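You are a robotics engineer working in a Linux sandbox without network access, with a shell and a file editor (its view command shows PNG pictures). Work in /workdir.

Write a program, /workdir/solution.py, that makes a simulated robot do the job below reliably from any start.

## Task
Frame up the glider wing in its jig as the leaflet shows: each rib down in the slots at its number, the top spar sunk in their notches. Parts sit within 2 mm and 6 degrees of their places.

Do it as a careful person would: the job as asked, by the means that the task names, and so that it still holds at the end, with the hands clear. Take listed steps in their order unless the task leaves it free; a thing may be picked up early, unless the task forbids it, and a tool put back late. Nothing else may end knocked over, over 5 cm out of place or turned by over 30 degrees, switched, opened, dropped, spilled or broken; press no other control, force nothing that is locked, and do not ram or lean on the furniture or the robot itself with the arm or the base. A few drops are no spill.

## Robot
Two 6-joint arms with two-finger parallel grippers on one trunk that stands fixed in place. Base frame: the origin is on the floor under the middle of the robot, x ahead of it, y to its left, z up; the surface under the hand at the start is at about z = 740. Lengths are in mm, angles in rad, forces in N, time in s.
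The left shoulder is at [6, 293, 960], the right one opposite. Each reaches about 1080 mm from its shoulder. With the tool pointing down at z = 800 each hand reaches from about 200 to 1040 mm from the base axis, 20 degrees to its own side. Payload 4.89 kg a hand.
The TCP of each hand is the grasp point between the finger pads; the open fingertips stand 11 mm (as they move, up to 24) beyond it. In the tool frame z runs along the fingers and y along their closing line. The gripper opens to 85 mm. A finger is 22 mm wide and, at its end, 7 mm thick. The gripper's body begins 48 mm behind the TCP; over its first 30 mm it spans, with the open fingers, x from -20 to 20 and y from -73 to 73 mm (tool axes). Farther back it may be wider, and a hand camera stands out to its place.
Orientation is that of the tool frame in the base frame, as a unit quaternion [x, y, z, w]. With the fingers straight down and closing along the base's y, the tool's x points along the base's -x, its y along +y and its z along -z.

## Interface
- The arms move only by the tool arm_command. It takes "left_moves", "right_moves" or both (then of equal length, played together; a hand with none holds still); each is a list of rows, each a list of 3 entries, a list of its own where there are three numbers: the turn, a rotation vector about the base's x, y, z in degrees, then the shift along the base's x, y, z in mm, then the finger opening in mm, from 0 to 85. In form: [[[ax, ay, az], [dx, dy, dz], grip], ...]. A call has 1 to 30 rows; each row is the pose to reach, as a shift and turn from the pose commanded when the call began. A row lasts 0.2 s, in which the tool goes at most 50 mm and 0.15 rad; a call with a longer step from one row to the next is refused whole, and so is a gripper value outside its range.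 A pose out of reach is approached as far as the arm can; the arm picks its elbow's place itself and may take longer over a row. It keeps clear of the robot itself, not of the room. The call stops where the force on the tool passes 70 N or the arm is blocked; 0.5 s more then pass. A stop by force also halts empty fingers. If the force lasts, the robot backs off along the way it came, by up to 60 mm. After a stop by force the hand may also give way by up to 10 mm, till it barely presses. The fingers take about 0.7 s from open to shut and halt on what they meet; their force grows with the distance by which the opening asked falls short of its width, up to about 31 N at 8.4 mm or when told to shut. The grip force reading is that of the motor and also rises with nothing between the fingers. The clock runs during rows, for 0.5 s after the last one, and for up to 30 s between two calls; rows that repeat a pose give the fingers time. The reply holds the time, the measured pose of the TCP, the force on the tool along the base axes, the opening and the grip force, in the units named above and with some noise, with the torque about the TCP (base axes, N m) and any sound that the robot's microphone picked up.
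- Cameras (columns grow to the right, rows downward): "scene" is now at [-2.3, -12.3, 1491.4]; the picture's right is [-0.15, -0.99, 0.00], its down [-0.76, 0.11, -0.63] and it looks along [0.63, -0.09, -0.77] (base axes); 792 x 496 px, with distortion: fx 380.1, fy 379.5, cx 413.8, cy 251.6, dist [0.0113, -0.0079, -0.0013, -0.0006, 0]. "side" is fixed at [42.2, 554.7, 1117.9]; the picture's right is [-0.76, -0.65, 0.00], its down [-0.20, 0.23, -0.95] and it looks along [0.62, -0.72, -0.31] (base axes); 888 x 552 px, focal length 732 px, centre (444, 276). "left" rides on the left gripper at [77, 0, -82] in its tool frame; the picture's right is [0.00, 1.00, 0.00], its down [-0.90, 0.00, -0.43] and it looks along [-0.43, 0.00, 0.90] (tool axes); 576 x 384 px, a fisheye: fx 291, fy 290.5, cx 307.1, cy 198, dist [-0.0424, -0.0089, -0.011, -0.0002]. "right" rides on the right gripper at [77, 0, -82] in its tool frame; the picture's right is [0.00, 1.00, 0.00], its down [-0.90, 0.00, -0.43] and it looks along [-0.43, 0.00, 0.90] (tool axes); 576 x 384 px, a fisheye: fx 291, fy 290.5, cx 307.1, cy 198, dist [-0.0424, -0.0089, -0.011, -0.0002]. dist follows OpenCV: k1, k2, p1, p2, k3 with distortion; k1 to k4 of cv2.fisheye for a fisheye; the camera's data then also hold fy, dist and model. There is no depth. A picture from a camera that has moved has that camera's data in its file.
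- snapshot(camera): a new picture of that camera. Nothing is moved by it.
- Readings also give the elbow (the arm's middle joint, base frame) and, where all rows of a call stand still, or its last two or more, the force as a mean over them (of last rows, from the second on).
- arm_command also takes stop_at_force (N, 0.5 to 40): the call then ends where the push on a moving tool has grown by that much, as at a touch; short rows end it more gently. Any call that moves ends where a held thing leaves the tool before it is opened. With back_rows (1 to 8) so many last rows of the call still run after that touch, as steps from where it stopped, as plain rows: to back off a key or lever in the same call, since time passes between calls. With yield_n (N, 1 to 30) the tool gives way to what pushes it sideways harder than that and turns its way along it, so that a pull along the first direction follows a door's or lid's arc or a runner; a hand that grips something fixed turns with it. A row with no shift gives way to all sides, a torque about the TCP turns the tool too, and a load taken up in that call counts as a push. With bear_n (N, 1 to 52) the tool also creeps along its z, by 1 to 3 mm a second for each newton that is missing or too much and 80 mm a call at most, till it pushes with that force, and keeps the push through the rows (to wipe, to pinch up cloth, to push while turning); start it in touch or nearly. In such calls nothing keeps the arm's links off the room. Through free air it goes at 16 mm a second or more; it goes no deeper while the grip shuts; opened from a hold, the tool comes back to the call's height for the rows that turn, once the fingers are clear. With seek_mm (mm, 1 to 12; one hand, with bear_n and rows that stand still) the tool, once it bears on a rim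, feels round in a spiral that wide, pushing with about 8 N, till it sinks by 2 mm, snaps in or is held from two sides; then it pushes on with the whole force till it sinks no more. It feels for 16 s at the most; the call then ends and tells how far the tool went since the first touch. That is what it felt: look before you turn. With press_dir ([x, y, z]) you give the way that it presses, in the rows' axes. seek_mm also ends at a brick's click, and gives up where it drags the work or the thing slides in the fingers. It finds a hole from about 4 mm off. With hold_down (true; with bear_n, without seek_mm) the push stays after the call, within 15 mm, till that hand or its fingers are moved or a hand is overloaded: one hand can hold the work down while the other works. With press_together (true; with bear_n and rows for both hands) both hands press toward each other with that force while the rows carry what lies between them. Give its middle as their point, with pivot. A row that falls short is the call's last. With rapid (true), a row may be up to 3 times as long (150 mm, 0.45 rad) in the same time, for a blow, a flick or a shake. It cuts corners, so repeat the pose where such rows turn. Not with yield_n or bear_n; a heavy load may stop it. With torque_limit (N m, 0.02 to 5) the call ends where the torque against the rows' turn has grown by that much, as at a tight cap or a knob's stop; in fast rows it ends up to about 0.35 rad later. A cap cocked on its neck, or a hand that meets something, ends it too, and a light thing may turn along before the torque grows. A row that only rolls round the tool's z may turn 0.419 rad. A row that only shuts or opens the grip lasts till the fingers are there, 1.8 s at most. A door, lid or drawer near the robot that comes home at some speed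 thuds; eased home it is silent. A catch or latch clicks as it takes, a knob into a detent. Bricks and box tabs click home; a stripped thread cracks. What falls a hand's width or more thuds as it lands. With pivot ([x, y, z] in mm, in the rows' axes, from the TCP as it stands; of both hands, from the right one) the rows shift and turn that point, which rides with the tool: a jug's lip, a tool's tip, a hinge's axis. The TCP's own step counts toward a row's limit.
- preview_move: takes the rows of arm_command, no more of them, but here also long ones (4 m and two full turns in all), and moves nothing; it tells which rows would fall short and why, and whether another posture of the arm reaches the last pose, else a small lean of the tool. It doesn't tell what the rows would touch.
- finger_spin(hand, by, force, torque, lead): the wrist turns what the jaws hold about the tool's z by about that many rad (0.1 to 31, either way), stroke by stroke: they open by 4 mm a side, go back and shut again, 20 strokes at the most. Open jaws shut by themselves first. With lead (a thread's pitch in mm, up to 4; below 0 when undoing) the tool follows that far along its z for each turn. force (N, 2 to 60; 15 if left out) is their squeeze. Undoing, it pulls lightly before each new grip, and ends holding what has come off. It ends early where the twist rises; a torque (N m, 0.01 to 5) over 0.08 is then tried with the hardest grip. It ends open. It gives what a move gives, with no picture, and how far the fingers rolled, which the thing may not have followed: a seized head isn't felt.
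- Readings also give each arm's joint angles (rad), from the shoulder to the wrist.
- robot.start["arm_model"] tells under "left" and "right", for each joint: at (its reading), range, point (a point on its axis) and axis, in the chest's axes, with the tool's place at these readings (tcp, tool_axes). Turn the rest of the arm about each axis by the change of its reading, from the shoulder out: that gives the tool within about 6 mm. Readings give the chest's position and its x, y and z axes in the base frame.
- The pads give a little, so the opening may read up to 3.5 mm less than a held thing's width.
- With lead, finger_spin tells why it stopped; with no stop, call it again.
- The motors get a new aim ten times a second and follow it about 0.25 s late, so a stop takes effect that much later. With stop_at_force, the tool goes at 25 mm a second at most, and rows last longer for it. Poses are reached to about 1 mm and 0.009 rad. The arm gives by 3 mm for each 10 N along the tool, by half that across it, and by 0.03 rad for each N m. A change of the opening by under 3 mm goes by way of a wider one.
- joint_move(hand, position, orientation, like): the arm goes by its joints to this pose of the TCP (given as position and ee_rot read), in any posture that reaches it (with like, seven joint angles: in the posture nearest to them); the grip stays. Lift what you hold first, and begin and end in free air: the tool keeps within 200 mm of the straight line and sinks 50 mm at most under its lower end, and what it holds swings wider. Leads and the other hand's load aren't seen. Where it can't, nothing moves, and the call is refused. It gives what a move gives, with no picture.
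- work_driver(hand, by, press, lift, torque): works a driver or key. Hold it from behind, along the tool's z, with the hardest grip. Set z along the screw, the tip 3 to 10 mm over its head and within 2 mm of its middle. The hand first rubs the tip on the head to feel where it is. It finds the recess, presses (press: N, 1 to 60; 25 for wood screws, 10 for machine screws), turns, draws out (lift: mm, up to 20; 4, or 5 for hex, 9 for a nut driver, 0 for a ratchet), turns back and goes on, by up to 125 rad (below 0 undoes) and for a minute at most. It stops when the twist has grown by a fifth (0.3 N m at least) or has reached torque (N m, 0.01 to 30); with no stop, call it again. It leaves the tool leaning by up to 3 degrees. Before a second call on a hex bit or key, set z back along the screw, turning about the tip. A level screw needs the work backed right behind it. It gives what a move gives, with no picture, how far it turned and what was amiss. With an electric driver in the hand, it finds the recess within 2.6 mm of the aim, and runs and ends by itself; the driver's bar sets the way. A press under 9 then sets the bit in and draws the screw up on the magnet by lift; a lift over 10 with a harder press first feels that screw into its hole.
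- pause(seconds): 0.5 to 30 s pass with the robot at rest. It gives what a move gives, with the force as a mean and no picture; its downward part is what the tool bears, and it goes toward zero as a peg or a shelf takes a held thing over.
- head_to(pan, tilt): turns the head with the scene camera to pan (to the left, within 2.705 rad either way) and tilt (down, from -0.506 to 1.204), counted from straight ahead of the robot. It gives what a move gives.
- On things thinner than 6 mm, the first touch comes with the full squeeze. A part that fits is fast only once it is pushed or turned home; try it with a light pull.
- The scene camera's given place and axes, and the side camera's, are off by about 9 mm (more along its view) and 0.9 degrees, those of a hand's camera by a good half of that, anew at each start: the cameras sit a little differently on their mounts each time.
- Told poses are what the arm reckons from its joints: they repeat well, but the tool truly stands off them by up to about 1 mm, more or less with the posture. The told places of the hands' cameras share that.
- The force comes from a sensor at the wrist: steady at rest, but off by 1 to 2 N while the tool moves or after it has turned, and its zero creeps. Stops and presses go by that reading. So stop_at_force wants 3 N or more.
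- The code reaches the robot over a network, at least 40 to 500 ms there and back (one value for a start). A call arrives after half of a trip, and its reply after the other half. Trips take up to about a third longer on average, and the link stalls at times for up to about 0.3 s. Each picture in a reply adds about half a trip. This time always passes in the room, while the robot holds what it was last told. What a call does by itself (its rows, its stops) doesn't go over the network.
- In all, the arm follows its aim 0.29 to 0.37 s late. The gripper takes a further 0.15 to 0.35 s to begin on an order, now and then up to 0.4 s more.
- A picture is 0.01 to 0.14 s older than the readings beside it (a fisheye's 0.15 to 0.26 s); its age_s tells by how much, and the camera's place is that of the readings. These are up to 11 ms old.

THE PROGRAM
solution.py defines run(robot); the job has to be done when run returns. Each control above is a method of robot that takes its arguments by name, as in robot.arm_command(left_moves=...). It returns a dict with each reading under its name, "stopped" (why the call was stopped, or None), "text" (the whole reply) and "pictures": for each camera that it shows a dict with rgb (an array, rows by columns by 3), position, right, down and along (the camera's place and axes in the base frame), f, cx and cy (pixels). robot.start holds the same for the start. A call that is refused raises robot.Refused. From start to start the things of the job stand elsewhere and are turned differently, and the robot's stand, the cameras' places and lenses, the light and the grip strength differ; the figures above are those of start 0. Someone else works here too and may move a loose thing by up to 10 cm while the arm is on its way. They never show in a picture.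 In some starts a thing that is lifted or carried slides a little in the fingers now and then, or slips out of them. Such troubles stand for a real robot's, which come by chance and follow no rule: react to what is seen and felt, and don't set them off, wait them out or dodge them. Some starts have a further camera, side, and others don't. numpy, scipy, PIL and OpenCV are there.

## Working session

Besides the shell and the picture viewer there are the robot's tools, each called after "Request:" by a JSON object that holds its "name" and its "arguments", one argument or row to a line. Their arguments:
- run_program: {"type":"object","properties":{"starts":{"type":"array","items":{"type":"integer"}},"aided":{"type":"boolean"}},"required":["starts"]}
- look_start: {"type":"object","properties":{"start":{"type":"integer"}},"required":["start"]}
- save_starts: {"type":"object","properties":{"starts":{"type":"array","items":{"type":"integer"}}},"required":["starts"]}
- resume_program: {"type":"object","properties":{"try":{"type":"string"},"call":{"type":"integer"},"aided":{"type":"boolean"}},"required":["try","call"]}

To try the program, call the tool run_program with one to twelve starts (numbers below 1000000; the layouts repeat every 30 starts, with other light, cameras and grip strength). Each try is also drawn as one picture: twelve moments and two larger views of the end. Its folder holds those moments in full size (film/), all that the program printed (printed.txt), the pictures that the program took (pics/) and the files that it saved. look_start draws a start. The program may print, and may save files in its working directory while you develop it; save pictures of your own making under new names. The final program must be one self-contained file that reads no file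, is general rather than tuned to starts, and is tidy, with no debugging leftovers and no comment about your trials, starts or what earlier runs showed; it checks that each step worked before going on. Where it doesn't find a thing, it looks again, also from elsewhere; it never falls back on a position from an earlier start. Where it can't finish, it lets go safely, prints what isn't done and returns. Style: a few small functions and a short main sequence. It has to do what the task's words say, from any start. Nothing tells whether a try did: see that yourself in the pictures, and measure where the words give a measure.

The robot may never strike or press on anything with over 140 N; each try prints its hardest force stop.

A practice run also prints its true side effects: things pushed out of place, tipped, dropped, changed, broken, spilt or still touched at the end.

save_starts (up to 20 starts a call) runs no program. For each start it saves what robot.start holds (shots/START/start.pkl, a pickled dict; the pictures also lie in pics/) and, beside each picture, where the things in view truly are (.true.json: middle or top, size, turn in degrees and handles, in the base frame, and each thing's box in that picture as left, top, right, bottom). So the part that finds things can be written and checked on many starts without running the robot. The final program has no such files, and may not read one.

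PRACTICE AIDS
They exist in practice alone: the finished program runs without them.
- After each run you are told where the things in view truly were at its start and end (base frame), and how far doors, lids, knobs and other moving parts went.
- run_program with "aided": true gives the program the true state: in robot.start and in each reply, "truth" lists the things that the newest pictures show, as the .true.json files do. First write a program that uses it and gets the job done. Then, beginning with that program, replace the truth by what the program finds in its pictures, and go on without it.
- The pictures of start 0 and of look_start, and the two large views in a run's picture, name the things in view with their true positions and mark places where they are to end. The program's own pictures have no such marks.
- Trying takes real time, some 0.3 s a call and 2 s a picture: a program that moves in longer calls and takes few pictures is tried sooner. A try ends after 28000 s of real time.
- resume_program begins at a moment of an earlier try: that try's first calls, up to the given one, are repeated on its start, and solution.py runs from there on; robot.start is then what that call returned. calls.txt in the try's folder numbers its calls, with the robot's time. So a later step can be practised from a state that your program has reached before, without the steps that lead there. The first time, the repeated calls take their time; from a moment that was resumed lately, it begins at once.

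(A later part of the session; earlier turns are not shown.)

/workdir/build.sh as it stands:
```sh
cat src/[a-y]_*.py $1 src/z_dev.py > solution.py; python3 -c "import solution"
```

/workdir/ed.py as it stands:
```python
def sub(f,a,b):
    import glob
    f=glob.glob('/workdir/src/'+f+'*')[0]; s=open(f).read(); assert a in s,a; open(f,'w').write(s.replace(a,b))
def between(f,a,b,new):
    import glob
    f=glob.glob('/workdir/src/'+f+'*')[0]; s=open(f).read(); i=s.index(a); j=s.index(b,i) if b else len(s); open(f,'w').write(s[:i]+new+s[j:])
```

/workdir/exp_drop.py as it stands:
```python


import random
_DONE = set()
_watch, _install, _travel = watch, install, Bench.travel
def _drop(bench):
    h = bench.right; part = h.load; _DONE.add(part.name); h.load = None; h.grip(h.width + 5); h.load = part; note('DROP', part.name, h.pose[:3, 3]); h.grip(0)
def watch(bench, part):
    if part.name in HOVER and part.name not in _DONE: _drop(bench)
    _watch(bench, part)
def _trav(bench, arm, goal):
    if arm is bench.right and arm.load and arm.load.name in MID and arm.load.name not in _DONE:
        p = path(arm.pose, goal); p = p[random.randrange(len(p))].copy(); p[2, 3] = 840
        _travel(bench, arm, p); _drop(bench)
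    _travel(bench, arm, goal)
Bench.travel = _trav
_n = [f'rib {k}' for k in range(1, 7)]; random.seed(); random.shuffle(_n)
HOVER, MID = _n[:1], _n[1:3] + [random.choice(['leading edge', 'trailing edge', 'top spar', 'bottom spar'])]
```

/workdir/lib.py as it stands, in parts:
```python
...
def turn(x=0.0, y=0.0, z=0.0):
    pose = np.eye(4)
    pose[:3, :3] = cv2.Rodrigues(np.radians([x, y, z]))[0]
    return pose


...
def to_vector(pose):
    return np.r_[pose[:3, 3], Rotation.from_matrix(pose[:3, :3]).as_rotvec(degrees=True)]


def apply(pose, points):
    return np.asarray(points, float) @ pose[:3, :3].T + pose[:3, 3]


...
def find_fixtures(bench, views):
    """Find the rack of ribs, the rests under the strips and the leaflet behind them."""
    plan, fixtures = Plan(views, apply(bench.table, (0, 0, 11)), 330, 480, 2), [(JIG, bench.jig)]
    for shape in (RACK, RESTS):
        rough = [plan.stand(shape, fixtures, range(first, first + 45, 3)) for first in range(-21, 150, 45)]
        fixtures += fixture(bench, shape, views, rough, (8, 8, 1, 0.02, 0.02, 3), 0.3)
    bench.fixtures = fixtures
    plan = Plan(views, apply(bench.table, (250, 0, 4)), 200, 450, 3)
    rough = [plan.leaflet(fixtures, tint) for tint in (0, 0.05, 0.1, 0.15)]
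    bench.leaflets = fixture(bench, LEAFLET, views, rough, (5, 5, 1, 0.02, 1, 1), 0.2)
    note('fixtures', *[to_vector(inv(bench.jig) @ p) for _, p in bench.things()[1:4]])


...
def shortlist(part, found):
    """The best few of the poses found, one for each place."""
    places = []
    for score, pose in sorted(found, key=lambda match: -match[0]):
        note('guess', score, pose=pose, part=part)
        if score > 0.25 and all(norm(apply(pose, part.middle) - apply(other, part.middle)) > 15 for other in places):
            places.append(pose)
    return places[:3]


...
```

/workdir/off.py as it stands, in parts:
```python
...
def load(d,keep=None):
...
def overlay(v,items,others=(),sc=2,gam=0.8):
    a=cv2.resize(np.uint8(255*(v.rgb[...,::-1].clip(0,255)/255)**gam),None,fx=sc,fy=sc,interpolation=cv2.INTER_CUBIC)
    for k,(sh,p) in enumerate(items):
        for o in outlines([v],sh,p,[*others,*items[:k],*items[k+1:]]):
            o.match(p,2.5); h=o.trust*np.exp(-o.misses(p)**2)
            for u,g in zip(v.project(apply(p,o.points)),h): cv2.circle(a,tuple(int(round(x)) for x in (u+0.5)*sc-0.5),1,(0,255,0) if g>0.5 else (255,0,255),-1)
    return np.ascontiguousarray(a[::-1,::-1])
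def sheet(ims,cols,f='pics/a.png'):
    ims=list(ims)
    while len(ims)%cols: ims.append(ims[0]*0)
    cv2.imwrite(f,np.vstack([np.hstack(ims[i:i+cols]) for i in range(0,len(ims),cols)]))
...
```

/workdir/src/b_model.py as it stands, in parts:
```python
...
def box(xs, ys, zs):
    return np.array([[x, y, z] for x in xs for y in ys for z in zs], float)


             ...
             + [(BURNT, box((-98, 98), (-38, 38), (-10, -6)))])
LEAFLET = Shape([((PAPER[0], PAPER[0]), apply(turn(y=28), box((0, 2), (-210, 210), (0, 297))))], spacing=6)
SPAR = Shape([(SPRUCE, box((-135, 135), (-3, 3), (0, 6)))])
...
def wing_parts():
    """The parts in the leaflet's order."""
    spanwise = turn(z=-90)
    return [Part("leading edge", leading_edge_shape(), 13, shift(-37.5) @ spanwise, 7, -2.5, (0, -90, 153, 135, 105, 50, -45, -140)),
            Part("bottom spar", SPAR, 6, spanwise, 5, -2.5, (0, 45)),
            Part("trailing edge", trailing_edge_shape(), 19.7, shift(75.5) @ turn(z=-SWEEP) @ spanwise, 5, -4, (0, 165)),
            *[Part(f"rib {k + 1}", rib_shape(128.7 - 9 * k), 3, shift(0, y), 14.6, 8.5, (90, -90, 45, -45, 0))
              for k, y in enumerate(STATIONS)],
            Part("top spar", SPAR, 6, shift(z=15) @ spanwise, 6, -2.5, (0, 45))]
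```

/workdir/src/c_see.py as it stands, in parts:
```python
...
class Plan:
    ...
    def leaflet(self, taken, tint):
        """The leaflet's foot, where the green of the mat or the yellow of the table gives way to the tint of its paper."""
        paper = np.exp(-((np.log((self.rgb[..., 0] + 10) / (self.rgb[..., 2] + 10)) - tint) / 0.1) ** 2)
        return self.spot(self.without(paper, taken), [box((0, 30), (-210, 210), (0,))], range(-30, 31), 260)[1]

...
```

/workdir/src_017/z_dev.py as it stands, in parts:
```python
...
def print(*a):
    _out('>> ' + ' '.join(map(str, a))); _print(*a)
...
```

```bash
cd /workdir && python3 - <<'E'
from ed import *
sub('b_','(0, 165)','(0, -166)')
sub('e_','return places[:3]','return places[:5]')
E
cat t29.py u29.py; ls c29 | wc -l; ls runs | tail -12
```

```text
from rp import *
S=[]; lib.note=lambda k,*a,**kw: S.append(a) if k=='stand' else None
for f in sorted(glob.glob(f'c29/{sys.argv[2]}.pkl'))[int(sys.argv[1])::2]:
    b,views,sc,T=pickle.load(open(f,'rb')); S.clear(); t=time.time()
    for v in views: v.rgb=np.float32(v.rgb); v.light=255*(v.rgb/255)**1.4
    find_fixtures(b,views); out=[]
    for (sh,want),s in zip(((RACK,(32,-262)),(RESTS,(32,245)),(LEAFLET,None)),S):
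        p=[p for k,p in b.things() if k is sh]
        e=99 if not p else norm((inv(b.jig)@p[0])[:2,3]-want) if want else norm(apply(p[0],LEAFLET.corners.mean(0)+(27,0,0))[:2]-T['wing leaflet']['centre'][:2])
        out.append(f"{' '.join(f'{x:.2f}' for x in sorted(s)[::-1][:2])} e{e:.0f}")
    print(f[4:-4],*out,*[to_vector(inv(b.table)@p)[[2,4]].round(1) for _,p in b.leaflets],sep=' | ',flush=True)
from rp import *
ims=[]
for a in sys.argv[1:]:
    b,views,sc,T=pickle.load(open(f'c29/{a}.pkl','rb'))
    for v in views: v.rgb=np.float32(v.rgb); v.light=255*(v.rgb/255)**1.4
    find_fixtures(b,views); plan=Plan(views, apply(b.table, (0, 0, 11)), 330, 480, 2); true=b.jig@shift(32,245,-8)@turn(z=90)
    print(a,[(round(s,2),to_vector(inv(true)@p)[[0,1,5]].round()) for s,p in (plan.stand(RESTS, b.fixtures[:2], range(first, first + 45, 3)) for first in range(-21, 150, 45))], support(views,RESTS,fit(views,RESTS,true,b.fixtures[:2]),b.fixtures[:2]))
ims=[overlay(v,b.leaflets,b.fixtures,sc=1) for v in views]
sheet(ims,3)
84
017_start74
017_start77
017_start86
017_start89
018_start100
018_start104
018_start119
018_start91
018_start93
018_start94
018_start96
018_start99
```

```bash
cd /workdir && cat rp.py | head -60; export OMP_NUM_THREADS=1; python3 -c "import off"; python3 t29.py 0 '018_94_113'; python3 t29.py 0 '014_89_302'; python3 u29.py 018_94_113
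```

```text
from off import *
import lib
def _fmt(x):
    if isinstance(x, np.ndarray): return '[' + ' '.join(f'{v:.1f}' for v in x.ravel()) + ']'
    return f'{x:.2f}' if isinstance(x, (float, np.floating)) else str(x)
lib.note=lambda *a,**k: None
def replay(d,keep=lambda n: False):
    """bench after calibration, and all views with corrected poses"""
    d='runs/'+d.replace('_','_start'); log,V=load(d,lambda n: n<50 or keep(n))
    b=Bench(type('R',(),{'start':log[0][2]}))
    for l in open(d+'/notes.txt'):
        if ' jig ' in l and '[' in l:
            J,E=[from_vector(np.array(x.split(']')[0].split(),float)) for x in l.split('[')[1:3]]
            arm=b.left if 'left' in l else b.right
            if arm is b.right: b.jig=levelled(J)
            arm.frame,arm.mount_error=b.jig@inv(J),E; n0=int(l.split()[0])
    b.fixtures=[(JIG,b.jig)]
    for v in V:
        arm=getattr(b,v.side); setE(v,arm.mount_error); v.pose=arm.frame@v.pose
    b.first_views=[v for v in V if v.n>n0][:6]
    return b,V,log
def truth_of(views,part):
    key='rib' if part.is_rib else 'spar' if 'spar' in part.name else part.name
    return [t for v in views for t in v.truth if key in t['name']]
def desc(part,score,pose,views):
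    c=apply(pose,part.middle); T=truth_of(views,part)
    e=min((c-t['centre'] for t in T),key=norm) if T else np.full(3,999.)
    return f"{'TRUE ' if norm(e)<5 else 'false'} {score:.2f} @{_fmt(c)} h{heading(pose):.0f} r{roll_of(pose):.0f}"+(f" e{_fmt(e)}" if norm(e)<40 else '')
018_94_113 | 0.78 0.78 e0 | 0.70 0.15 e0 | 0.53 0.53 e209 | [ 4.5 -0.8]
014_89_302 | 0.86 0.86 e1 | 0.86 0.11 e0 | 0.58 0.53 e30 | [3.1 1.2]Traceback (most recent call last):
  File "/workdir/u29.py", line 7, in <module>
    print(a,[(round(s,2),to_vector(inv(true)@p)[[0,1,5]].round()) for s,p in (plan.stand(RESTS, b.fixtures[:2], range(first, first + 45, 3)) for first in range(-21, 150, 45))], support(views,RESTS,fit(views,RESTS,true,b.fixtures[:2]),b.fixtures[:2]))
                                                                      ^^^
ValueError: too many values to unpack (expected 2)
```

```bash
cd /workdir && export OMP_NUM_THREADS=1; cat > u29.py <<'E'
from rp import *
for a in sys.argv[1:]:
    b,views,sc,T=pickle.load(open(f'c29/{a}.pkl','rb'))
    for v in views: v.rgb=np.float32(v.rgb); v.light=255*(v.rgb/255)**1.4
    find_fixtures(b,views)
    print(T['wing leaflet'], to_vector(b.leaflets[0][1]))
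ims=[overlay(v,b.leaflets,b.fixtures,sc=1) for v in views]
sheet(ims,3)
E
python3 u29.py 018_94_113; grep -n "def sheet" -A8 off.py
```

```text
{'name': 'wing leaflet', 'centre': [911.0, -189.0, 873.0], 'size': [420.0, 193.0, 265.0], 'yaw': -92.0, 'tilt': 0, 'foot_top_z': [740.0, 1005.0]} [787.9   18.4  745.65  -0.    -0.8    0.08]
25:def sheet(ims,cols,f='pics/a.png'):
26-    ims=list(ims)
27-    while len(ims)%cols: ims.append(ims[0]*0)
28-    cv2.imwrite(f,np.vstack([np.hstack(ims[i:i+cols]) for i in range(0,len(ims),cols)]))
29-def noted(d,keep=None):
30-    """yield (n,kind,part,pose,views,others) of a run's notes"""
31-    log,V=load(d,keep and (lambda n: any(keep(n+k) for k in range(8)))); P={p.name:p for p in wing_parts()}
32-    for n,kind,name,pose,vs,parts,fx in pickle.load(open(d+'/notes.pkl','rb')):
33-        if keep and not keep(n): continue
```

View /workdir/pics/a.png

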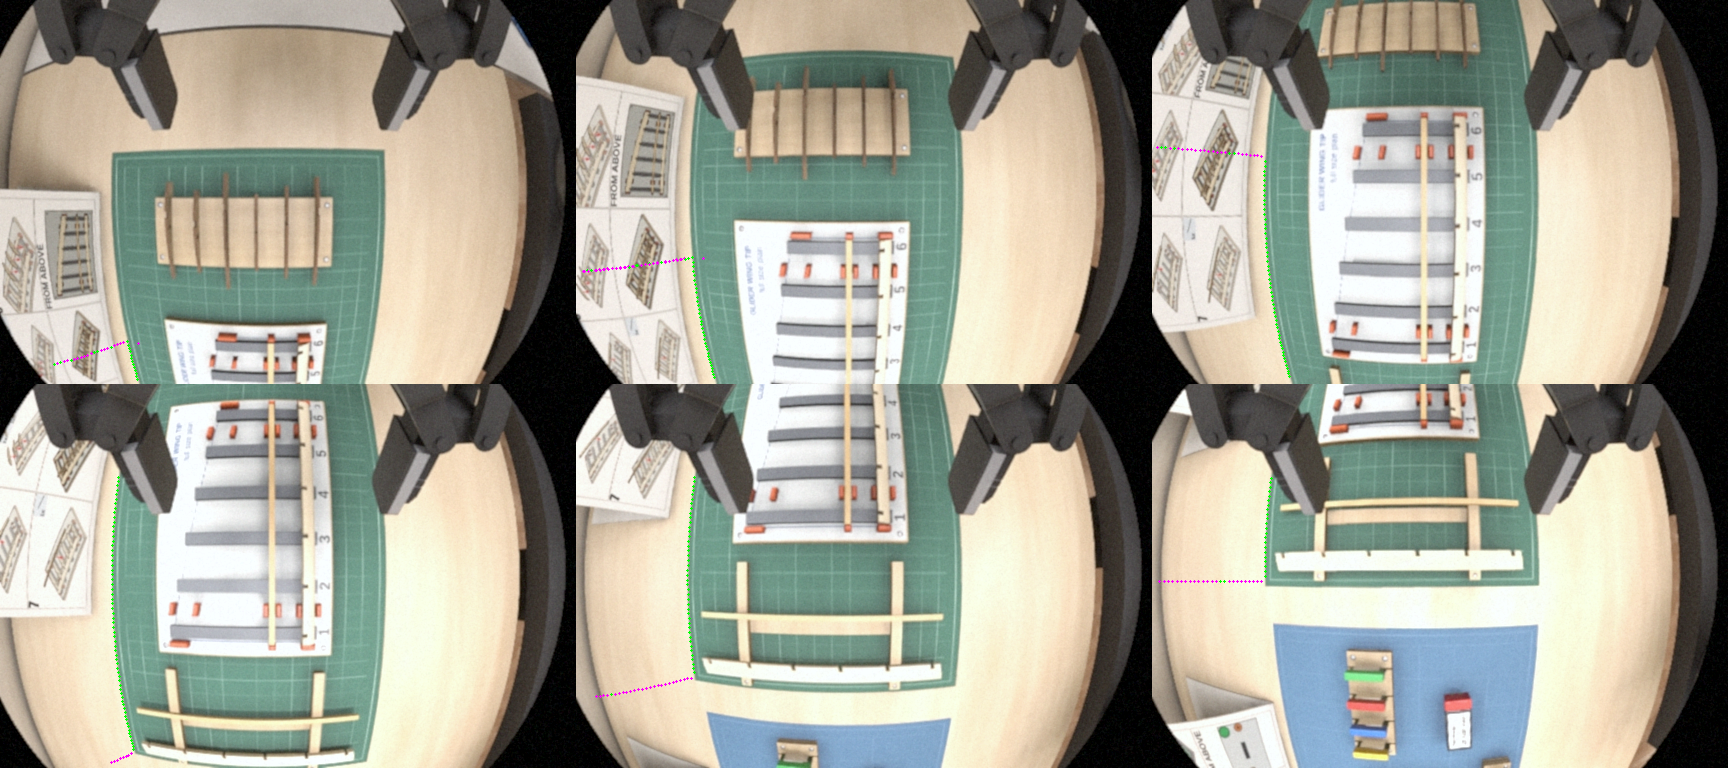

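```bash
cd /workdir && export OMP_NUM_THREADS=1; python3 - <<'E'
from ed import *
sub('b_','apply(turn(y=28), box((0, 2), (-210, 210), (0, 297)))','apply(turn(x=-28), box((-210, 210), (0, 2), (0, 297)))')
sub('c_see','[box((0, 30), (-210, 210), (0,))], range(-30, 31), 260)','[box((-210, 210), (0, 30), (0,))], range(-120, -59), 260)')
sub('e_','(5, 5, 1, 0.02, 1, 1), 0.2)','(5, 5, 1, 1, 0.02, 1), 0.2)')
E
sed -i 's/+(27,0,0)/+(0,27,0)/; s/\[\[2,4\]\]/[[2]]/' t29.py; python3 -c "import off"; (python3 t29.py 0 '*' > o0 &  python3 t29.py 1 '*' > o1; wait); cat o0 o1 | sort | awk -F'|' '{print $1 $4 $5}' | paste - - -
```

```text
013_60_36  0.93 0.93 e4  [4.6]	013_61_36  0.93 0.93 e6  [4.5]	013_61_48  0.94 0.94 e5  [4.8]
013_61_60  0.93 0.93 e3  [4.7]	013_62_36  0.92 0.92 e5  [5.]	013_65_36  0.76 0.76 e5  [4.8]
013_65_48  0.69 0.69 e5  [5.]	013_65_60  0.94 0.94 e3  [5.]	013_66_36  0.92 0.92 e4  [5.1]
013_72_36  0.92 0.92 e6  [4.5]	013_73_36  0.90 0.90 e3  [4.5]	013_74_36  0.62 0.62 e2  [0.6]
013_74_66  0.61 0.61 e2  [0.5]	013_74_88  0.90 0.90 e3  [5.4]	013_77_36  0.94 0.94 e3  [4.8]
013_82_36  0.89 0.89 e4  [4.8]	013_86_267  0.85 0.85 e4  [4.5]	013_86_312  0.85 0.85 e4  [4.4]
013_86_36  0.82 0.82 e5  [4.1]	013_89_36  0.87 0.87 e3  [4.6]	014_61_103  0.94 0.94 e6  [4.3]
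014_61_237  0.93 0.93 e6  [4.4]	014_61_36  0.94 0.94 e6  [4.4]	014_63_103  0.94 0.94 e4  [4.3]
014_63_182  0.95 0.95 e4  [4.8]	014_63_36  0.94 0.94 e4  [4.5]	014_64_130  0.93 0.93 e5  [5.1]
014_64_36  0.94 0.94 e5  [4.9]	014_64_66  0.94 0.94 e5  [5.]	014_66_36  0.91 0.91 e5  [5.1]
014_66_66  0.92 0.92 e4  [5.1]	014_66_82  0.94 0.94 e3  [5.3]	014_70_232  0.93 0.93 e4  [5.1]
014_70_36  0.95 0.95 e5  [4.9]	014_70_94  0.95 0.95 e4  [5.]	014_74_167  0.62 0.61 e3  [0.8]
014_74_234  0.62 0.62 e3  [0.5]	014_74_36  0.63 0.63 e3  [0.5]	014_89_203  0.88 0.88 e2  [4.7]
014_89_302  0.68 0.68 e2  [3.5]	014_89_36  0.84 0.83 e2  [4.6]	017_21_36  0.87 0.87 e2  [4.5]
017_21_57  0.90 0.89 e2  [4.7]	017_27_160  0.83 0.83 e6  [4.5]	017_27_36  0.86 0.86 e6  [4.4]
017_27_81  0.84 0.84 e6  [4.6]	017_67_36  0.87 0.87 e4  [4.9]	017_68_36  0.94 0.94 e4  [4.4]
017_69_113  0.92 0.91 e4  [4.8]	017_69_36  0.93 0.93 e5  [4.9]	017_72_36  0.92 0.92 e6  [4.6]
017_74_109  0.62 0.62 e2  [0.5]	017_74_36  0.90 0.60 e5  [5.1]	017_77_36  0.93 0.93 e2  [5.3]
017_77_54  0.94 0.94 e3  [5.]	017_77_80  0.90 0.90 e1  [5.1]	017_86_36  0.77 0.77 e5  [4.1]
017_89_36  0.72 0.72 e2  [3.7]	017_89_58  0.70 0.70 e2  [3.4]	017_89_84  0.88 0.88 e2  [4.9]
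018_100_36  0.92 0.92 e5  [4.9]	018_100_57  0.91 0.91 e5  [5.1]	018_100_94  0.92 0.92 e5  [4.9]
018_104_119  0.61 0.61 e1  [0.4]	018_104_181  0.63 0.63 e1  [0.2]	018_104_36  0.62 0.62 e1  [0.5]
018_119_190  0.93 0.93 e5  [5.]	018_119_36  0.90 0.90 e5  [5.3]	018_119_92  0.94 0.94 e5  [5.3]
018_91_181  0.93 0.93 e4  [4.8]	018_91_36  0.93 0.93 e5  [4.6]	018_91_91  0.93 0.93 e5  [4.5]
018_93_107  0.95 0.95 e4  [5.]	018_93_137  0.95 0.95 e4  [4.9]	018_93_36  0.93 0.93 e4  [5.]
018_94_113  0.93 0.93 e4  [4.6]	018_94_139  0.92 0.92 e4  [4.7]	018_94_36  0.93 0.93 e4  [4.7]
018_96_107  0.84 0.84 e5  [4.5]	018_96_36  0.89 0.89 e5  [4.5]	018_96_82  0.77 0.77 e5  [4.5]
018_99_36  0.85 0.85 e3  [4.6]	018_99_57  0.87 0.87 e5  [4.5]	018_99_82  0.91 0.91 e127  [4.6]
```

```bash
cd /workdir && sed -i "s/^HOVER, MID = .*/HOVER, MID = [], _n[1:2] + ['trailing edge'] + [random.choice(['leading edge', 'top spar', 'bottom spar'])]/" exp_drop.py && sh build.sh exp_drop.py && cat nn.sh
```

```text
# notes of a run from a pattern on
d=runs/$(echo $1 | sed 's/_/_start/')
grep -v -e ' stand ' -e ' fixtures ' -e ' target ' -e ' force ' -e ' watch ' $d/notes.txt | awk -v a=$2 -v b=$3 '{n=$1+0; if(n>0)c=n} c>=a && c<=b' | awk '!($2=="guess" && $3<0.28)' | sed 's/hand out of reach, approached as far as the arm can//' | cut -c1-165
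```

Request:
{"name": "run_program", "arguments": {
  "starts": [93,94,99,119,120,125,131,135],
  "aided": true
}}

```text
start 93: the program ran to its end; ended at 1108 s after 497 calls; force stops 0; side effects: none; picture: runs/019_start93/film.png
truly, at the start (base frame, mm): leading edge strip middle [626.0, 109.0, 759.0], turned 0.0 degrees; spruce spar middle [626.0, 143.0, 755.0], turned 0.0 degrees; spruce spar middle [626.0, 171.0, 755.0], turned 0.0 degrees; trailing edge strip middle [626.0, 206.0, 756.0], turned 10.0 degrees; wing rib middle [642.0, -352.0, 755.0], turned 0.0 degrees; wing rib middle [546.0, -352.0, 755.0], turned 0.0 degrees; wing rib middle [706.0, -352.0, 755.0], turned 0.0 degrees; wing rib middle [578.0, -352.0, 755.0], turned 0.0 degrees; wing rib middle [674.0, -352.0, 755.0], turned 0.0 degrees; wing rib middle [610.0, -352.0, 755.0], turned 0.0 degrees; green receiver card middle [656.0, 324.0, 766.0], turned -90.0 degrees; red receiver card middle [656.0, 358.0, 766.0], turned -90.0 degrees; blue receiver card middle [656.0, 392.0, 766.0], turned -90.0 degrees; timer battery middle [556.0, 395.0, 752.0], turned -86.0 degrees; wing leaflet middle [873.0, -170.0, 873.0], turned -92.0 degrees; yellow receiver card middle [656.0, 426.0, 766.0], turned -90.0 degrees
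truly, at the end (base frame, mm): leading edge strip middle [556.0, -90.0, 767.0], turned -90.0 degrees; spruce spar middle [594.0, -91.0, 778.0], turned -90.0 degrees; spruce spar middle [594.0, -90.0, 763.0], turned -90.0 degrees; trailing edge strip middle [669.0, -90.0, 764.0], turned -90.0 degrees; wing rib middle [623.0, 35.0, 770.0], turned -90.0 degrees; wing rib middle [618.0, -15.0, 771.0], turned -90.0 degrees; wing rib middle [614.0, -65.0, 771.0], turned -90.0 degrees; wing rib middle [609.0, -115.0, 771.0], turned -90.0 degrees; wing rib middle [605.0, -165.0, 771.0], turned -90.0 degrees; wing rib middle [600.0, -215.0, 771.0], turned -90.0 degrees; timer antenna middle [501.0, 485.0, 776.0], turned 90.0 degrees; timer battery middle [556.0, 395.0, 752.0], turned -86.0 degrees; thumb nut middle [501.0, 575.0, 746.0], turned 90.0 degrees; yellow receiver card middle [656.0, 426.0, 766.0], turned -90.0 degrees; blue receiver card middle [656.0, 392.0, 766.0], turned -90.0 degrees; red receiver card middle [656.0, 358.0, 766.0], turned -90.0 degrees
leading edge: it slipped out of the fingers
trailing edge: it slipped out of the fingers
rib 4: it slipped out of the fingers
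rib 4: it has been moved
rib 4: it slipped out of the fingers
cpu 297 calls 498 pics 207

start 94: the program ran to its end; ended at 848 s after 415 calls; force stops 0; side effects: none; picture: runs/019_start94/film.png
truly, at the start (base frame, mm): leading edge strip middle [626.0, 109.0, 759.0], turned 0.0 degrees; spruce spar middle [626.0, 143.0, 755.0], turned 0.0 degrees; spruce spar middle [626.0, 171.0, 755.0], turned 0.0 degrees; trailing edge strip middle [626.0, 206.0, 756.0], turned 10.0 degrees; wing rib middle [642.0, -352.0, 755.0], turned 0.0 degrees; wing rib middle [546.0, -352.0, 755.0], turned 0.0 degrees; wing rib middle [706.0, -352.0, 755.0], turned 0.0 degrees; wing rib middle [578.0, -352.0, 755.0], turned 0.0 degrees; wing rib middle [674.0, -352.0, 755.0], turned 0.0 degrees; wing rib middle [610.0, -352.0, 755.0], turned 0.0 degrees; green receiver card middle [656.0, 324.0, 766.0], turned -90.0 degrees; red receiver card middle [656.0, 358.0, 766.0], turned -90.0 degrees; blue receiver card middle [656.0, 392.0, 766.0], turned -90.0 degrees; timer battery middle [556.0, 395.0, 752.0], turned -86.0 degrees
truly, at the end (base frame, mm): leading edge strip middle [556.0, -90.0, 767.0], turned -90.0 degrees; spruce spar middle [594.0, -89.0, 778.0], turned -90.0 degrees; spruce spar middle [594.0, -90.0, 763.0], turned -90.0 degrees; trailing edge strip middle [670.0, -89.0, 764.0], turned -90.0 degrees; wing rib middle [622.0, 35.0, 771.0], turned -90.0 degrees; wing rib middle [618.0, -15.0, 771.0], turned -90.0 degrees; wing rib middle [614.0, -65.0, 771.0], turned -90.0 degrees; wing rib middle [609.0, -115.0, 771.0], turned -89.0 degrees; wing rib middle [605.0, -164.0, 771.0], turned -90.0 degrees; wing rib middle [601.0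, -215.0, 771.0], turned -90.0 degrees; timer antenna middle [501.0, 485.0, 776.0], turned 90.0 degrees; timer battery middle [556.0, 395.0, 752.0], turned -86.0 degrees; thumb nut middle [501.0, 575.0, 746.0], turned 90.0 degrees; yellow receiver card middle [656.0, 426.0, 766.0], turned -90.0 degrees; blue receiver card middle [656.0, 392.0, 766.0], turned -90.0 degrees; red receiver card middle [656.0, 358.0, 766.0], turned -90.0 degrees
leading edge: it slipped out of the fingers
trailing edge: it slipped out of the fingers
rib 3: it slipped out of the fingers
cpu 242 calls 416 pics 184

start 99: the program ran to its end; ended at 529 s after 217 calls; force stops 0; side effects: none; picture: runs/019_start99/film.png
truly, at the start (base frame, mm): leading edge strip middle [626.0, 109.0, 759.0], turned 0.0 degrees; spruce spar middle [626.0, 143.0, 755.0], turned 0.0 degrees; spruce spar middle [626.0, 171.0, 755.0], turned 0.0 degrees; trailing edge strip middle [626.0, 206.0, 756.0], turned 10.0 degrees; wing rib middle [642.0, -352.0, 755.0], turned 0.0 degrees; wing rib middle [546.0, -352.0, 755.0], turned 0.0 degrees; wing rib middle [706.0, -352.0, 755.0], turned 0.0 degrees; wing rib middle [578.0, -352.0, 755.0], turned 0.0 degrees; wing rib middle [674.0, -352.0, 755.0], turned 0.0 degrees; wing rib middle [610.0, -352.0, 755.0], turned 0.0 degrees; wing leaflet middle [833.0, -184.0, 873.0], turned -89.0 degrees; green receiver card middle [656.0, 324.0, 766.0], turned -90.0 degrees; red receiver card middle [656.0, 358.0, 766.0], turned -90.0 degrees
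truly, at the end (base frame, mm): leading edge strip middle [557.0, -90.0, 767.0], turned -90.0 degrees; spruce spar middle [626.0, 145.0, 755.0], turned -1.0 degrees; spruce spar middle [594.0, -90.0, 763.0], turned 90.0 degrees; trailing edge strip middle [485.0, -19.0, 741.0], turned -100.0 degrees; wing rib middle [642.0, -352.0, 755.0], turned 0.0 degrees; wing rib middle [546.0, -352.0, 755.0], turned 0.0 degrees; wing rib middle [706.0, -352.0, 755.0], turned 0.0 degrees; wing rib middle [578.0, -352.0, 755.0], turned 0.0 degrees; wing rib middle [674.0, -352.0, 755.0], turned 0.0 degrees; wing rib middle [610.0, -352.0, 755.0], turned 0.0 degrees; timer antenna middle [501.0, 485.0, 776.0], turned 90.0 degrees; timer battery middle [556.0, 395.0, 752.0], turned -86.0 degrees; thumb nut middle [501.0, 575.0, 746.0], turned 90.0 degrees; yellow receiver card middle [656.0, 426.0, 766.0], turned -90.0 degrees; blue receiver card middle [656.0, 392.0, 766.0], turned -90.0 degrees; red receiver card middle [656.0, 358.0, 766.0], turned -90.0 degrees
bottom spar: it slipped out of the fingers
trailing edge: it slipped out of the fingers
trailing edge: the fingers did not get hold of it
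trailing edge: neither hand can grip it where it lies
trailing edge: neither hand can grip it where it lies
trailing edge: neither hand can grip it where it lies
trailing edge: neither hand can grip it where it lies
trailing edge: neither hand can grip it where it lies
trailing edge: neither hand can grip it where it lies
trailing edge: neither hand can grip it where it lies
trailing edge: neither hand can grip it where it lies
Stopped: the trailing edge could not be fitted. Not in place: trailing edge, rib 1, rib 2, rib 3, rib 4, rib 5, rib 6, top spar.
cpu 137 calls 218 pics 89

start 119: the program ran to its end; ended at 548 s after 226 calls; force stops 0; side effects: none; picture: runs/019_start119/film.png
truly, at the start (base frame, mm): leading edge strip middle [770.0, -103.0, 747.0], turned -88.0 degrees; spruce spar middle [644.0, 106.0, 751.0], turned 15.0 degrees; spruce spar middle [625.0, 169.0, 755.0], turned -2.0 degrees; trailing edge strip middle [626.0, 206.0, 756.0], turned 10.0 degrees; wing rib middle [642.0, -352.0, 755.0], turned 0.0 degrees; wing rib middle [546.0, -352.0, 755.0], turned 0.0 degrees; wing rib middle [706.0, -352.0, 755.0], turned 0.0 degrees; wing rib middle [578.0, -352.0, 755.0], turned 0.0 degrees; wing rib middle [674.0, -352.0, 755.0], turned 0.0 degrees; wing rib middle [610.0, -352.0, 755.0], turned 0.0 degrees; green receiver card middle [656.0, 324.0, 766.0], turned -90.0 degrees; red receiver card middle [656.0, 358.0, 766.0], turned -90.0 degrees; wing leaflet middle [917.0, -65.0, 873.0], turned -91.0 degrees
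truly, at the end (base frame, mm): leading edge strip middle [556.0, -90.0, 767.0], turned -90.0 degrees; spruce spar middle [644.0, 106.0, 751.0], turned 15.0 degrees; spruce spar middle [594.0, -90.0, 763.0], turned -90.0 degrees; trailing edge strip middle [486.0, -18.0, 741.0], turned -100.0 degrees; wing rib middle [642.0, -352.0, 755.0], turned 0.0 degrees; wing rib middle [546.0, -352.0, 755.0], turned 0.0 degrees; wing rib middle [706.0, -352.0, 755.0], turned 0.0 degrees; wing rib middle [578.0, -352.0, 755.0], turned 0.0 degrees; wing rib middle [674.0, -352.0, 755.0], turned 0.0 degrees; wing rib middle [610.0, -352.0, 755.0], turned 0.0 degrees; timer antenna middle [501.0, 485.0, 776.0], turned 90.0 degrees; timer battery middle [556.0, 395.0, 752.0], turned -86.0 degrees; thumb nut middle [501.0, 575.0, 746.0], turned 90.0 degrees; yellow receiver card middle [656.0, 426.0, 766.0], turned -90.0 degrees; blue receiver card middle [656.0, 392.0, 766.0], turned -90.0 degrees; red receiver card middle [656.0, 358.0, 766.0], turned -90.0 degrees
bottom spar: it slipped out of the fingers
trailing edge: it slipped out of the fingers
trailing edge: the fingers did not get hold of it
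trailing edge: neither hand can grip it where it lies
trailing edge: neither hand can grip it where it lies
trailing edge: neither hand can grip it where it lies
trailing edge: neither hand can grip it where it lies
trailing edge: neither hand can grip it where it lies
trailing edge: neither hand can grip it where it lies
trailing edge: neither hand can grip it where it lies
trailing edge: neither hand can grip it where it lies
Stopped: the trailing edge could not be fitted. Not in place: trailing edge, rib 1, rib 2, rib 3, rib 4, rib 5, rib 6, top spar.
cpu 218 calls 227 pics 93

start 120: the program ran to its end; ended at 530 s after 184 calls; force stops 0; side effects: none; picture: runs/019_start120/film.png
truly, at the start (base frame, mm): leading edge strip middle [561.0, -84.0, 759.0], turned 173.0 degrees; spruce spar middle [626.0, 143.0, 755.0], turned 0.0 degrees; spruce spar middle [626.0, 171.0, 755.0], turned 0.0 degrees; trailing edge strip middle [626.0, 206.0, 756.0], turned 10.0 degrees; wing rib middle [642.0, -352.0, 755.0], turned 0.0 degrees; wing rib middle [546.0, -352.0, 755.0], turned 0.0 degrees; wing rib middle [706.0, -352.0, 755.0], turned 0.0 degrees; wing rib middle [578.0, -352.0, 755.0], turned 0.0 degrees; wing rib middle [674.0, -352.0, 755.0], turned 0.0 degrees; wing rib middle [610.0, -352.0, 755.0], turned 0.0 degrees; wing leaflet middle [884.0, -116.0, 873.0], turned -96.0 degrees; green receiver card middle [656.0, 324.0, 766.0], turned -90.0 degrees
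truly, at the end (base frame, mm): leading edge strip middle [557.0, -90.0, 767.0], turned -90.0 degrees; spruce spar middle [626.0, 143.0, 755.0], turned 0.0 degrees; spruce spar middle [594.0, -89.0, 763.0], turned -90.0 degrees; trailing edge strip middle [485.0, -21.0, 741.0], turned -100.0 degrees; wing rib middle [642.0, -352.0, 755.0], turned 0.0 degrees; wing rib middle [546.0, -352.0, 755.0], turned 0.0 degrees; wing rib middle [706.0, -352.0, 755.0], turned 0.0 degrees; wing rib middle [578.0, -352.0, 755.0], turned 0.0 degrees; wing rib middle [674.0, -352.0, 755.0], turned 0.0 degrees; wing rib middle [610.0, -352.0, 755.0], turned 0.0 degrees; timer antenna middle [501.0, 485.0, 776.0], turned 90.0 degrees; timer battery middle [556.0, 395.0, 752.0], turned -86.0 degrees; thumb nut middle [501.0, 575.0, 746.0], turned 90.0 degrees; yellow receiver card middle [656.0, 426.0, 766.0], turned -90.0 degrees; blue receiver card middle [656.0, 392.0, 766.0], turned -90.0 degrees; red receiver card middle [656.0, 358.0, 766.0], turned -90.0 degrees
trailing edge: it slipped out of the fingers
trailing edge: the fingers did not get hold of it
trailing edge: neither hand can grip it where it lies
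trailing edge: neither hand can grip it where it lies
trailing edge: neither hand can grip it where it lies
trailing edge: neither hand can grip it where it lies
trailing edge: neither hand can grip it where it lies
trailing edge: neither hand can grip it where it lies
trailing edge: neither hand can grip it where it lies
trailing edge: neither hand can grip it where it lies
Stopped: the trailing edge could not be fitted. Not in place: trailing edge, rib 1, rib 2, rib 3, rib 4, rib 5, rib 6, top spar.
cpu 112 calls 185 pics 74

start 125: the program ran to its end; ended at 1159 s after 463 calls; force stops 0; side effects: none; picture: runs/019_start125/film.png
truly, at the start (base frame, mm): leading edge strip middle [620.0, 37.0, 759.0], turned 168.0 degrees; spruce spar middle [624.0, 92.0, 755.0], turned 0.0 degrees; spruce spar middle [626.0, 121.0, 755.0], turned 0.0 degrees; trailing edge strip middle [626.0, 156.0, 756.0], turned 10.0 degrees; wing rib middle [642.0, -402.0, 755.0], turned 0.0 degrees; wing rib middle [546.0, -402.0, 755.0], turned 0.0 degrees; wing rib middle [706.0, -402.0, 755.0], turned 0.0 degrees; wing rib middle [578.0, -402.0, 755.0], turned 0.0 degrees; wing rib middle [674.0, -402.0, 755.0], turned 0.0 degrees; wing rib middle [610.0, -402.0, 755.0], turned 0.0 degrees; green receiver card middle [656.0, 274.0, 766.0], turned -90.0 degrees; red receiver card middle [656.0, 308.0, 766.0], turned -90.0 degrees; blue receiver card middle [656.0, 342.0, 766.0], turned -90.0 degrees; wing leaflet middle [883.0, -142.0, 873.0], turned -92.0 degrees; timer battery middle [556.0, 345.0, 752.0], turned -86.0 degrees; yellow receiver card middle [656.0, 376.0, 766.0], turned -90.0 degrees
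truly, at the end (base frame, mm): leading edge strip middle [557.0, -140.0, 767.0], turned -90.0 degrees; spruce spar middle [595.0, -140.0, 778.0], turned -90.0 degrees; spruce spar middle [594.0, -140.0, 763.0], turned -90.0 degrees; trailing edge strip middle [670.0, -139.0, 764.0], turned -90.0 degrees; wing rib middle [624.0, -15.0, 771.0], turned -90.0 degrees; wing rib middle [619.0, -65.0, 771.0], turned -90.0 degrees; wing rib middle [614.0, -115.0, 771.0], turned -90.0 degrees; wing rib middle [610.0, -165.0, 771.0], turned -90.0 degrees; wing rib middle [605.0, -215.0, 771.0], turned -90.0 degrees; wing rib middle [601.0, -265.0, 771.0], turned -90.0 degrees; timer antenna middle [501.0, 435.0, 776.0], turned 90.0 degrees; thumb nut middle [501.0, 525.0, 746.0], turned 90.0 degrees; timer battery middle [556.0, 345.0, 752.0], turned -86.0 degrees; lap timer base middle [616.0, 530.0, 779.0], turned -90.0 degrees; yellow receiver card middle [656.0, 376.0, 766.0], turned -90.0 degrees; blue receiver card middle [656.0, 342.0, 766.0], turned -90.0 degrees
leading edge: it slipped out of the fingers
trailing edge: it slipped out of the fingers
trailing edge: the fingers did not get hold of it
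rib 2: it slipped out of the fingers
cpu 345 calls 464 pics 200

start 131: the program ran to its end; ended at 517 s after 198 calls; force stops 0; side effects: none; picture: runs/019_start131/film.png
truly, at the start (base frame, mm): leading edge strip middle [626.0, 59.0, 759.0], turned 0.0 degrees; spruce spar middle [626.0, 93.0, 755.0], turned 0.0 degrees; spruce spar middle [627.0, 124.0, 755.0], turned 1.0 degrees; trailing edge strip middle [626.0, 156.0, 756.0], turned 10.0 degrees; wing rib middle [642.0, -402.0, 755.0], turned 0.0 degrees; wing rib middle [546.0, -402.0, 755.0], turned 0.0 degrees; wing rib middle [706.0, -402.0, 755.0], turned 0.0 degrees; wing rib middle [578.0, -402.0, 755.0], turned 0.0 degrees; wing rib middle [674.0, -402.0, 755.0], turned 0.0 degrees; wing rib middle [610.0, -402.0, 755.0], turned 0.0 degrees; green receiver card middle [656.0, 274.0, 766.0], turned -90.0 degrees; red receiver card middle [656.0, 308.0, 766.0], turned -90.0 degrees; blue receiver card middle [656.0, 342.0, 766.0], turned -90.0 degrees; timer battery middle [556.0, 345.0, 752.0], turned -86.0 degrees; yellow receiver card middle [656.0, 376.0, 766.0], turned -90.0 degrees
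truly, at the end (base frame, mm): leading edge strip middle [557.0, -140.0, 767.0], turned -90.0 degrees; spruce spar middle [594.0, -140.0, 763.0], turned -90.0 degrees; spruce spar middle [627.0, 124.0, 755.0], turned 2.0 degrees; trailing edge strip middle [484.0, -69.0, 741.0], turned -99.0 degrees; wing rib middle [642.0, -402.0, 755.0], turned 0.0 degrees; wing rib middle [546.0, -402.0, 755.0], turned 0.0 degrees; wing rib middle [706.0, -402.0, 755.0], turned 0.0 degrees; wing rib middle [578.0, -402.0, 755.0], turned 0.0 degrees; wing rib middle [674.0, -402.0, 755.0], turned 0.0 degrees; wing rib middle [610.0, -402.0, 755.0], turned 0.0 degrees; timer antenna middle [501.0, 435.0, 776.0], turned 90.0 degrees; thumb nut middle [501.0, 525.0, 746.0], turned 90.0 degrees; timer battery middle [556.0, 345.0, 752.0], turned -86.0 degrees; yellow receiver card middle [656.0, 376.0, 766.0], turned -90.0 degrees; lap timer base middle [616.0, 530.0, 779.0], turned -90.0 degrees; blue receiver card middle [656.0, 342.0, 766.0], turned -90.0 degrees
trailing edge: it slipped out of the fingers
trailing edge: it slipped out of the fingers
trailing edge: the fingers did not get hold of it
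trailing edge: neither hand can grip it where it lies
trailing edge: neither hand can grip it where it lies
trailing edge: neither hand can grip it where it lies
trailing edge: neither hand can grip it where it lies
trailing edge: neither hand can grip it where it lies
trailing edge: neither hand can grip it where it lies
trailing edge: neither hand can grip it where it lies
Stopped: the trailing edge could not be fitted. Not in place: trailing edge, rib 1, rib 2, rib 3, rib 4, rib 5, rib 6, top spar.
cpu 134 calls 199 pics 79

start 135: the program ran to its end; ended at 483 s after 196 calls; force stops 0; side effects: none; picture: runs/019_start135/film.png
truly, at the start (base frame, mm): leading edge strip middle [626.0, 109.0, 759.0], turned 0.0 degrees; spruce spar middle [626.0, 143.0, 755.0], turned 0.0 degrees; spruce spar middle [626.0, 171.0, 755.0], turned 0.0 degrees; trailing edge strip middle [626.0, 206.0, 756.0], turned 10.0 degrees; wing rib middle [642.0, -352.0, 755.0], turned 0.0 degrees; wing rib middle [546.0, -352.0, 755.0], turned 0.0 degrees; wing rib middle [706.0, -352.0, 755.0], turned 0.0 degrees; wing rib middle [578.0, -352.0, 755.0], turned 0.0 degrees; wing rib middle [674.0, -352.0, 755.0], turned 0.0 degrees; wing rib middle [610.0, -352.0, 755.0], turned 0.0 degrees; green receiver card middle [656.0, 324.0, 766.0], turned -90.0 degrees; red receiver card middle [656.0, 358.0, 766.0], turned -90.0 degrees; blue receiver card middle [656.0, 392.0, 766.0], turned -90.0 degrees; timer battery middle [556.0, 395.0, 752.0], turned -86.0 degrees; wing leaflet middle [844.0, -207.0, 873.0], turned -84.0 degrees; yellow receiver card middle [656.0, 426.0, 766.0], turned -90.0 degrees
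truly, at the end (base frame, mm): leading edge strip middle [557.0, -90.0, 767.0], turned -90.0 degrees; spruce spar middle [624.0, 140.0, 755.0], turned 0.0 degrees; spruce spar middle [594.0, -90.0, 763.0], turned -90.0 degrees; trailing edge strip middle [486.0, -20.0, 741.0], turned -100.0 degrees; wing rib middle [642.0, -352.0, 755.0], turned 0.0 degrees; wing rib middle [546.0, -352.0, 755.0], turned 0.0 degrees; wing rib middle [706.0, -352.0, 755.0], turned 0.0 degrees; wing rib middle [578.0, -352.0, 755.0], turned 0.0 degrees; wing rib middle [674.0, -352.0, 755.0], turned 0.0 degrees; wing rib middle [610.0, -352.0, 755.0], turned 0.0 degrees; timer antenna middle [501.0, 485.0, 776.0], turned 90.0 degrees; timer battery middle [556.0, 395.0, 752.0], turned -86.0 degrees; thumb nut middle [501.0, 575.0, 746.0], turned 90.0 degrees; yellow receiver card middle [656.0, 426.0, 766.0], turned -90.0 degrees; blue receiver card middle [656.0, 392.0, 766.0], turned -90.0 degrees; red receiver card middle [656.0, 358.0, 766.0], turned -90.0 degrees
trailing edge: it slipped out of the fingers
trailing edge: the fingers did not get hold of it
trailing edge: neither hand can grip it where it lies
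trailing edge: neither hand can grip it where it lies
trailing edge: neither hand can grip it where it lies
trailing edge: neither hand can grip it where it lies
trailing edge: neither hand can grip it where it lies
trailing edge: neither hand can grip it where it lies
trailing edge: neither hand can grip it where it lies
trailing edge: neither hand can grip it where it lies
Stopped: the trailing edge could not be fitted. Not in place: trailing edge, rib 1, rib 2, rib 3, rib 4, rib 5, rib 6, top spar.
cpu 120 calls 197 pics 82
```

```bash
cd /workdir && sh nn.sh 019_120 85 150 | cut -c1-200; echo; sh nn.sh 019_125 120 260 | grep -v guess | cut -c1-200
```

```text
95 seated 0.62 [-0.3 0.3 -0.1 0.0 -0.1 0.0] [0.3 0.4 0.3] @[593.8 -90.2 764.5] h-90 r0 err[-0.2 -1.2 1.5] y-90 t0
100 confirm trailing edge 0.68 @[625.7 205.6 756.3] h-0 r1 err[-0.3 -0.4 0.3] y10 t0
102 pick right 0.67 grip [0.0 -0.0 20.2 0.0 -0.0 0.0] 19.78 32 @[625.7 205.4 756.3] h-0 r1 err[-0.3 -0.6 0.3] y10 t0
105 width 19.50 [0.3 0.1 -0.0 -0.4 0.2 0.0]
108 DROP trailing edge [649.5 45.7 839.9]
>> trailing edge: it slipped out of the fingers
121 guess 0.65 @[652.6 57.7 766.8] h-54 r-166 err[-0.4 -0.3 2.8] y-64 t168
121 guess 0.32 @[623.6 96.3 766.8] h126 r0 err[-29.4 38.3 2.8] y-64 t168
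125 confirm trailing edge 0.73 @[653.3 57.5 764.8] h-54 r-167 err[0.3 -0.5 0.8] y-64 t168
128 pick left 0.67 grip [-30.0 -0.0 -13.8 -180.0 -0.0 0.0] 19.78 32 @[653.7 57.7 764.9] h-54 r-167 err[0.7 -0.3 0.9] y-64 t168
  [130] stopped in row 7 (left hand): touch
131 width 19.50 [-0.0 0.7 -0.5 0.2 -0.1 -0.2]
133 present 180.00 [0.1 0.2 -0.4 -0.2 0.2 0.2] [0.1 0.9 0.0 1.0 0.3 0.6 -1.6]
  [134] right : row 12 (row 12: the arm would meet the robot's body; short by 21.0 mm and 0.105 rad)
  [136] right : row 3 (row 3: the arm would meet the robot's body; short by 20.0 mm and 0.105 rad)
137 offered 0.65 [-1.3 1.2 1.3 0.0 -1.0 0.1] @[578.2 -19.7 1020.8] h-46 r90 err[-1.8 -0.7 2.8] y-45 t89
  [138] right : row 1 (row 1: the arm would meet the robot's body; short by 24.0 mm and 0.087 rad)
139 pick right 0.64 grip [0.0 -0.0 20.2 0.0 -0.0 0.0] 19.78 40 @[578.2 -19.7 1020.8] h-46 r90 err[-1.8 -0.7 2.8] y-45 t89
  [140] right : row 1 (row 1: the arm would meet the robot's body; short by 14.0 mm and 0.052 rad)
  [141] right : row 1 (row 1: the arm would meet the robot's body; short by 5.0 mm and 0.017 rad)
  [142] right : row 1 (row 1: the arm would meet the robot's body; short by 5.0 mm and 0.017 rad)
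  [143] right : row 1 (row 1: the arm would meet the robot's body; short by 10.0 mm and 0.035 rad)
  [144] right : row 4 (row 4: the arm would meet the robot's body; short by 19.0 mm and 0.0 rad)
>> trailing edge: the fingers did not get hold of it
  [148] stopped in row 9 (left hand): touch

124 confirm bottom spar 0.68 @[625.3 122.3 755.4] h0 r0 err[-0.7 1.3 0.4] y0 t0
126 pick right 0.41 grip [0.0 0.0 21.9 0.0 -0.0 0.0] 6.00 18 @[625.3 122.1 755.4] h0 r0 err[-0.7 1.1 0.4] y0 t0
129 width 6.10 [-0.3 0.7 -0.3 -0.6 -0.3 -0.4]
144 seated 0.56 [-0.1 0.1 0.2 0.0 -0.1 -0.2] [0.1 0.6 0.3] @[593.5 -138.7 764.3] h-90 r0 err[-0.5 1.3 1.3] y-90 t0
149 confirm trailing edge 0.73 @[625.2 157.4 755.9] h0 r0 err[-0.8 1.4 -0.1] y10 t0
151 pick right 0.73 grip [0.0 -0.0 20.2 0.0 -0.0 0.0] 19.78 32 @[625.2 157.3 755.9] h0 r0 err[-0.8 1.3 -0.1] y10 t0
154 width 19.70 [0.4 -0.1 -0.5 0.2 0.3 0.1]
157 DROP trailing edge [632.3 111.5 839.2]
>> trailing edge: it slipped out of the fingers
174 confirm trailing edge 0.76 @[634.5 118.5 760.2] h-19 r-2 err[-0.5 1.5 0.2] y-9 t5
176 pick right 0.67 grip [0.0 -0.0 23.2 0.0 -0.0 0.0] 19.78 32 @[634.6 118.6 760.2] h-19 r-2 err[-0.4 1.6 0.2] y-9 t5
  [179] stopped in row 3 (right hand): the held thing left the tool; the commanded pose is now the measured one
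179 width 0.00 [-0.2 0.8 3.0 0.0 0.2 0.4]
>> trailing edge: the fingers did not get hold of it
185 confirm trailing edge 0.78 @[637.8 131.4 756.4] h-15 r1 err[-1.2 1.4 0.4] y-5 t0
187 pick right 0.77 grip [0.0 -0.0 20.2 0.0 -0.0 0.0] 19.78 32 @[637.8 131.4 756.4] h-15 r1 err[-1.2 1.4 0.4] y-5 t0
190 width 19.70 [0.1 -0.4 -0.4 0.2 0.3 -0.1]
205 seated 0.70 [-0.2 -0.2 0.4 0.0 -0.0 -0.2] [0.2 0.6 0.5] @[668.7 -138.4 765.1] h-100 r0 err[-0.3 1.6 1.1] y-90 t0
214 inspected 0.75 [0.3 -0.2 0.2 -0.0 -0.0 -0.0] [0.3 0.3 0.2] @[555.7 -139.1 768.6] h-90 r-0 err[-0.3 0.9 1.6] y-90 t0
214 inspected 0.79 [0.0 0.1 0.1 -0.0 -0.1 -0.1] [0.0 0.4 0.3] @[593.5 -138.8 764.2] h-90 r-0 err[-0.5 1.2 1.2] y-90 t0
214 inspected 0.72 [-0.1 -0.2 0.5 0.1 -0.0 -0.2] [0.1 0.7 0.5] @[668.7 -138.5 765.2] h-100 r0 err[-0.3 1.5 1.2] y-90 t0
218 confirm rib 1 0.76 @[641.4 -400.9 755.6] h90 r-0 err[-0.6 1.1 0.6] y0 t0
220 pick right 0.70 grip [28.6 0.0 32.8 0.0 -0.0 0.0] 3.00 15 @[641.1 -400.9 755.6] h90 r-0 err[-0.9 1.1 0.6] y0 t0
223 width 2.90 [0.5 0.3 0.0 0.2 -0.3 0.3]
247 seated 0.68 [-0.7 -0.4 0.6 -0.3 0.0 0.6] [0.7 0.7 0.6] @[621.2 -13.7 772.1] h1 r-0 err[-1.8 1.3 1.1] y-89 t0
251 confirm rib 2 0.73 @[545.6 -400.9 755.8] h90 r-1 err[-0.4 1.1 0.8] y0 t0
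253 pick right 0.47 grip [24.1 0.0 32.8 0.0 -0.0 0.0] 3.00 15 @[545.3 -400.9 755.8] h90 r-1 err[-0.7 1.1 0.8] y0 t0
256 width 2.90 [0.2 -0.3 -0.4 -0.2 0.2 -0.0]
260 DROP rib 2 [550.9 -372.9 840.0]
>> rib 2: it slipped out of the fingers
```

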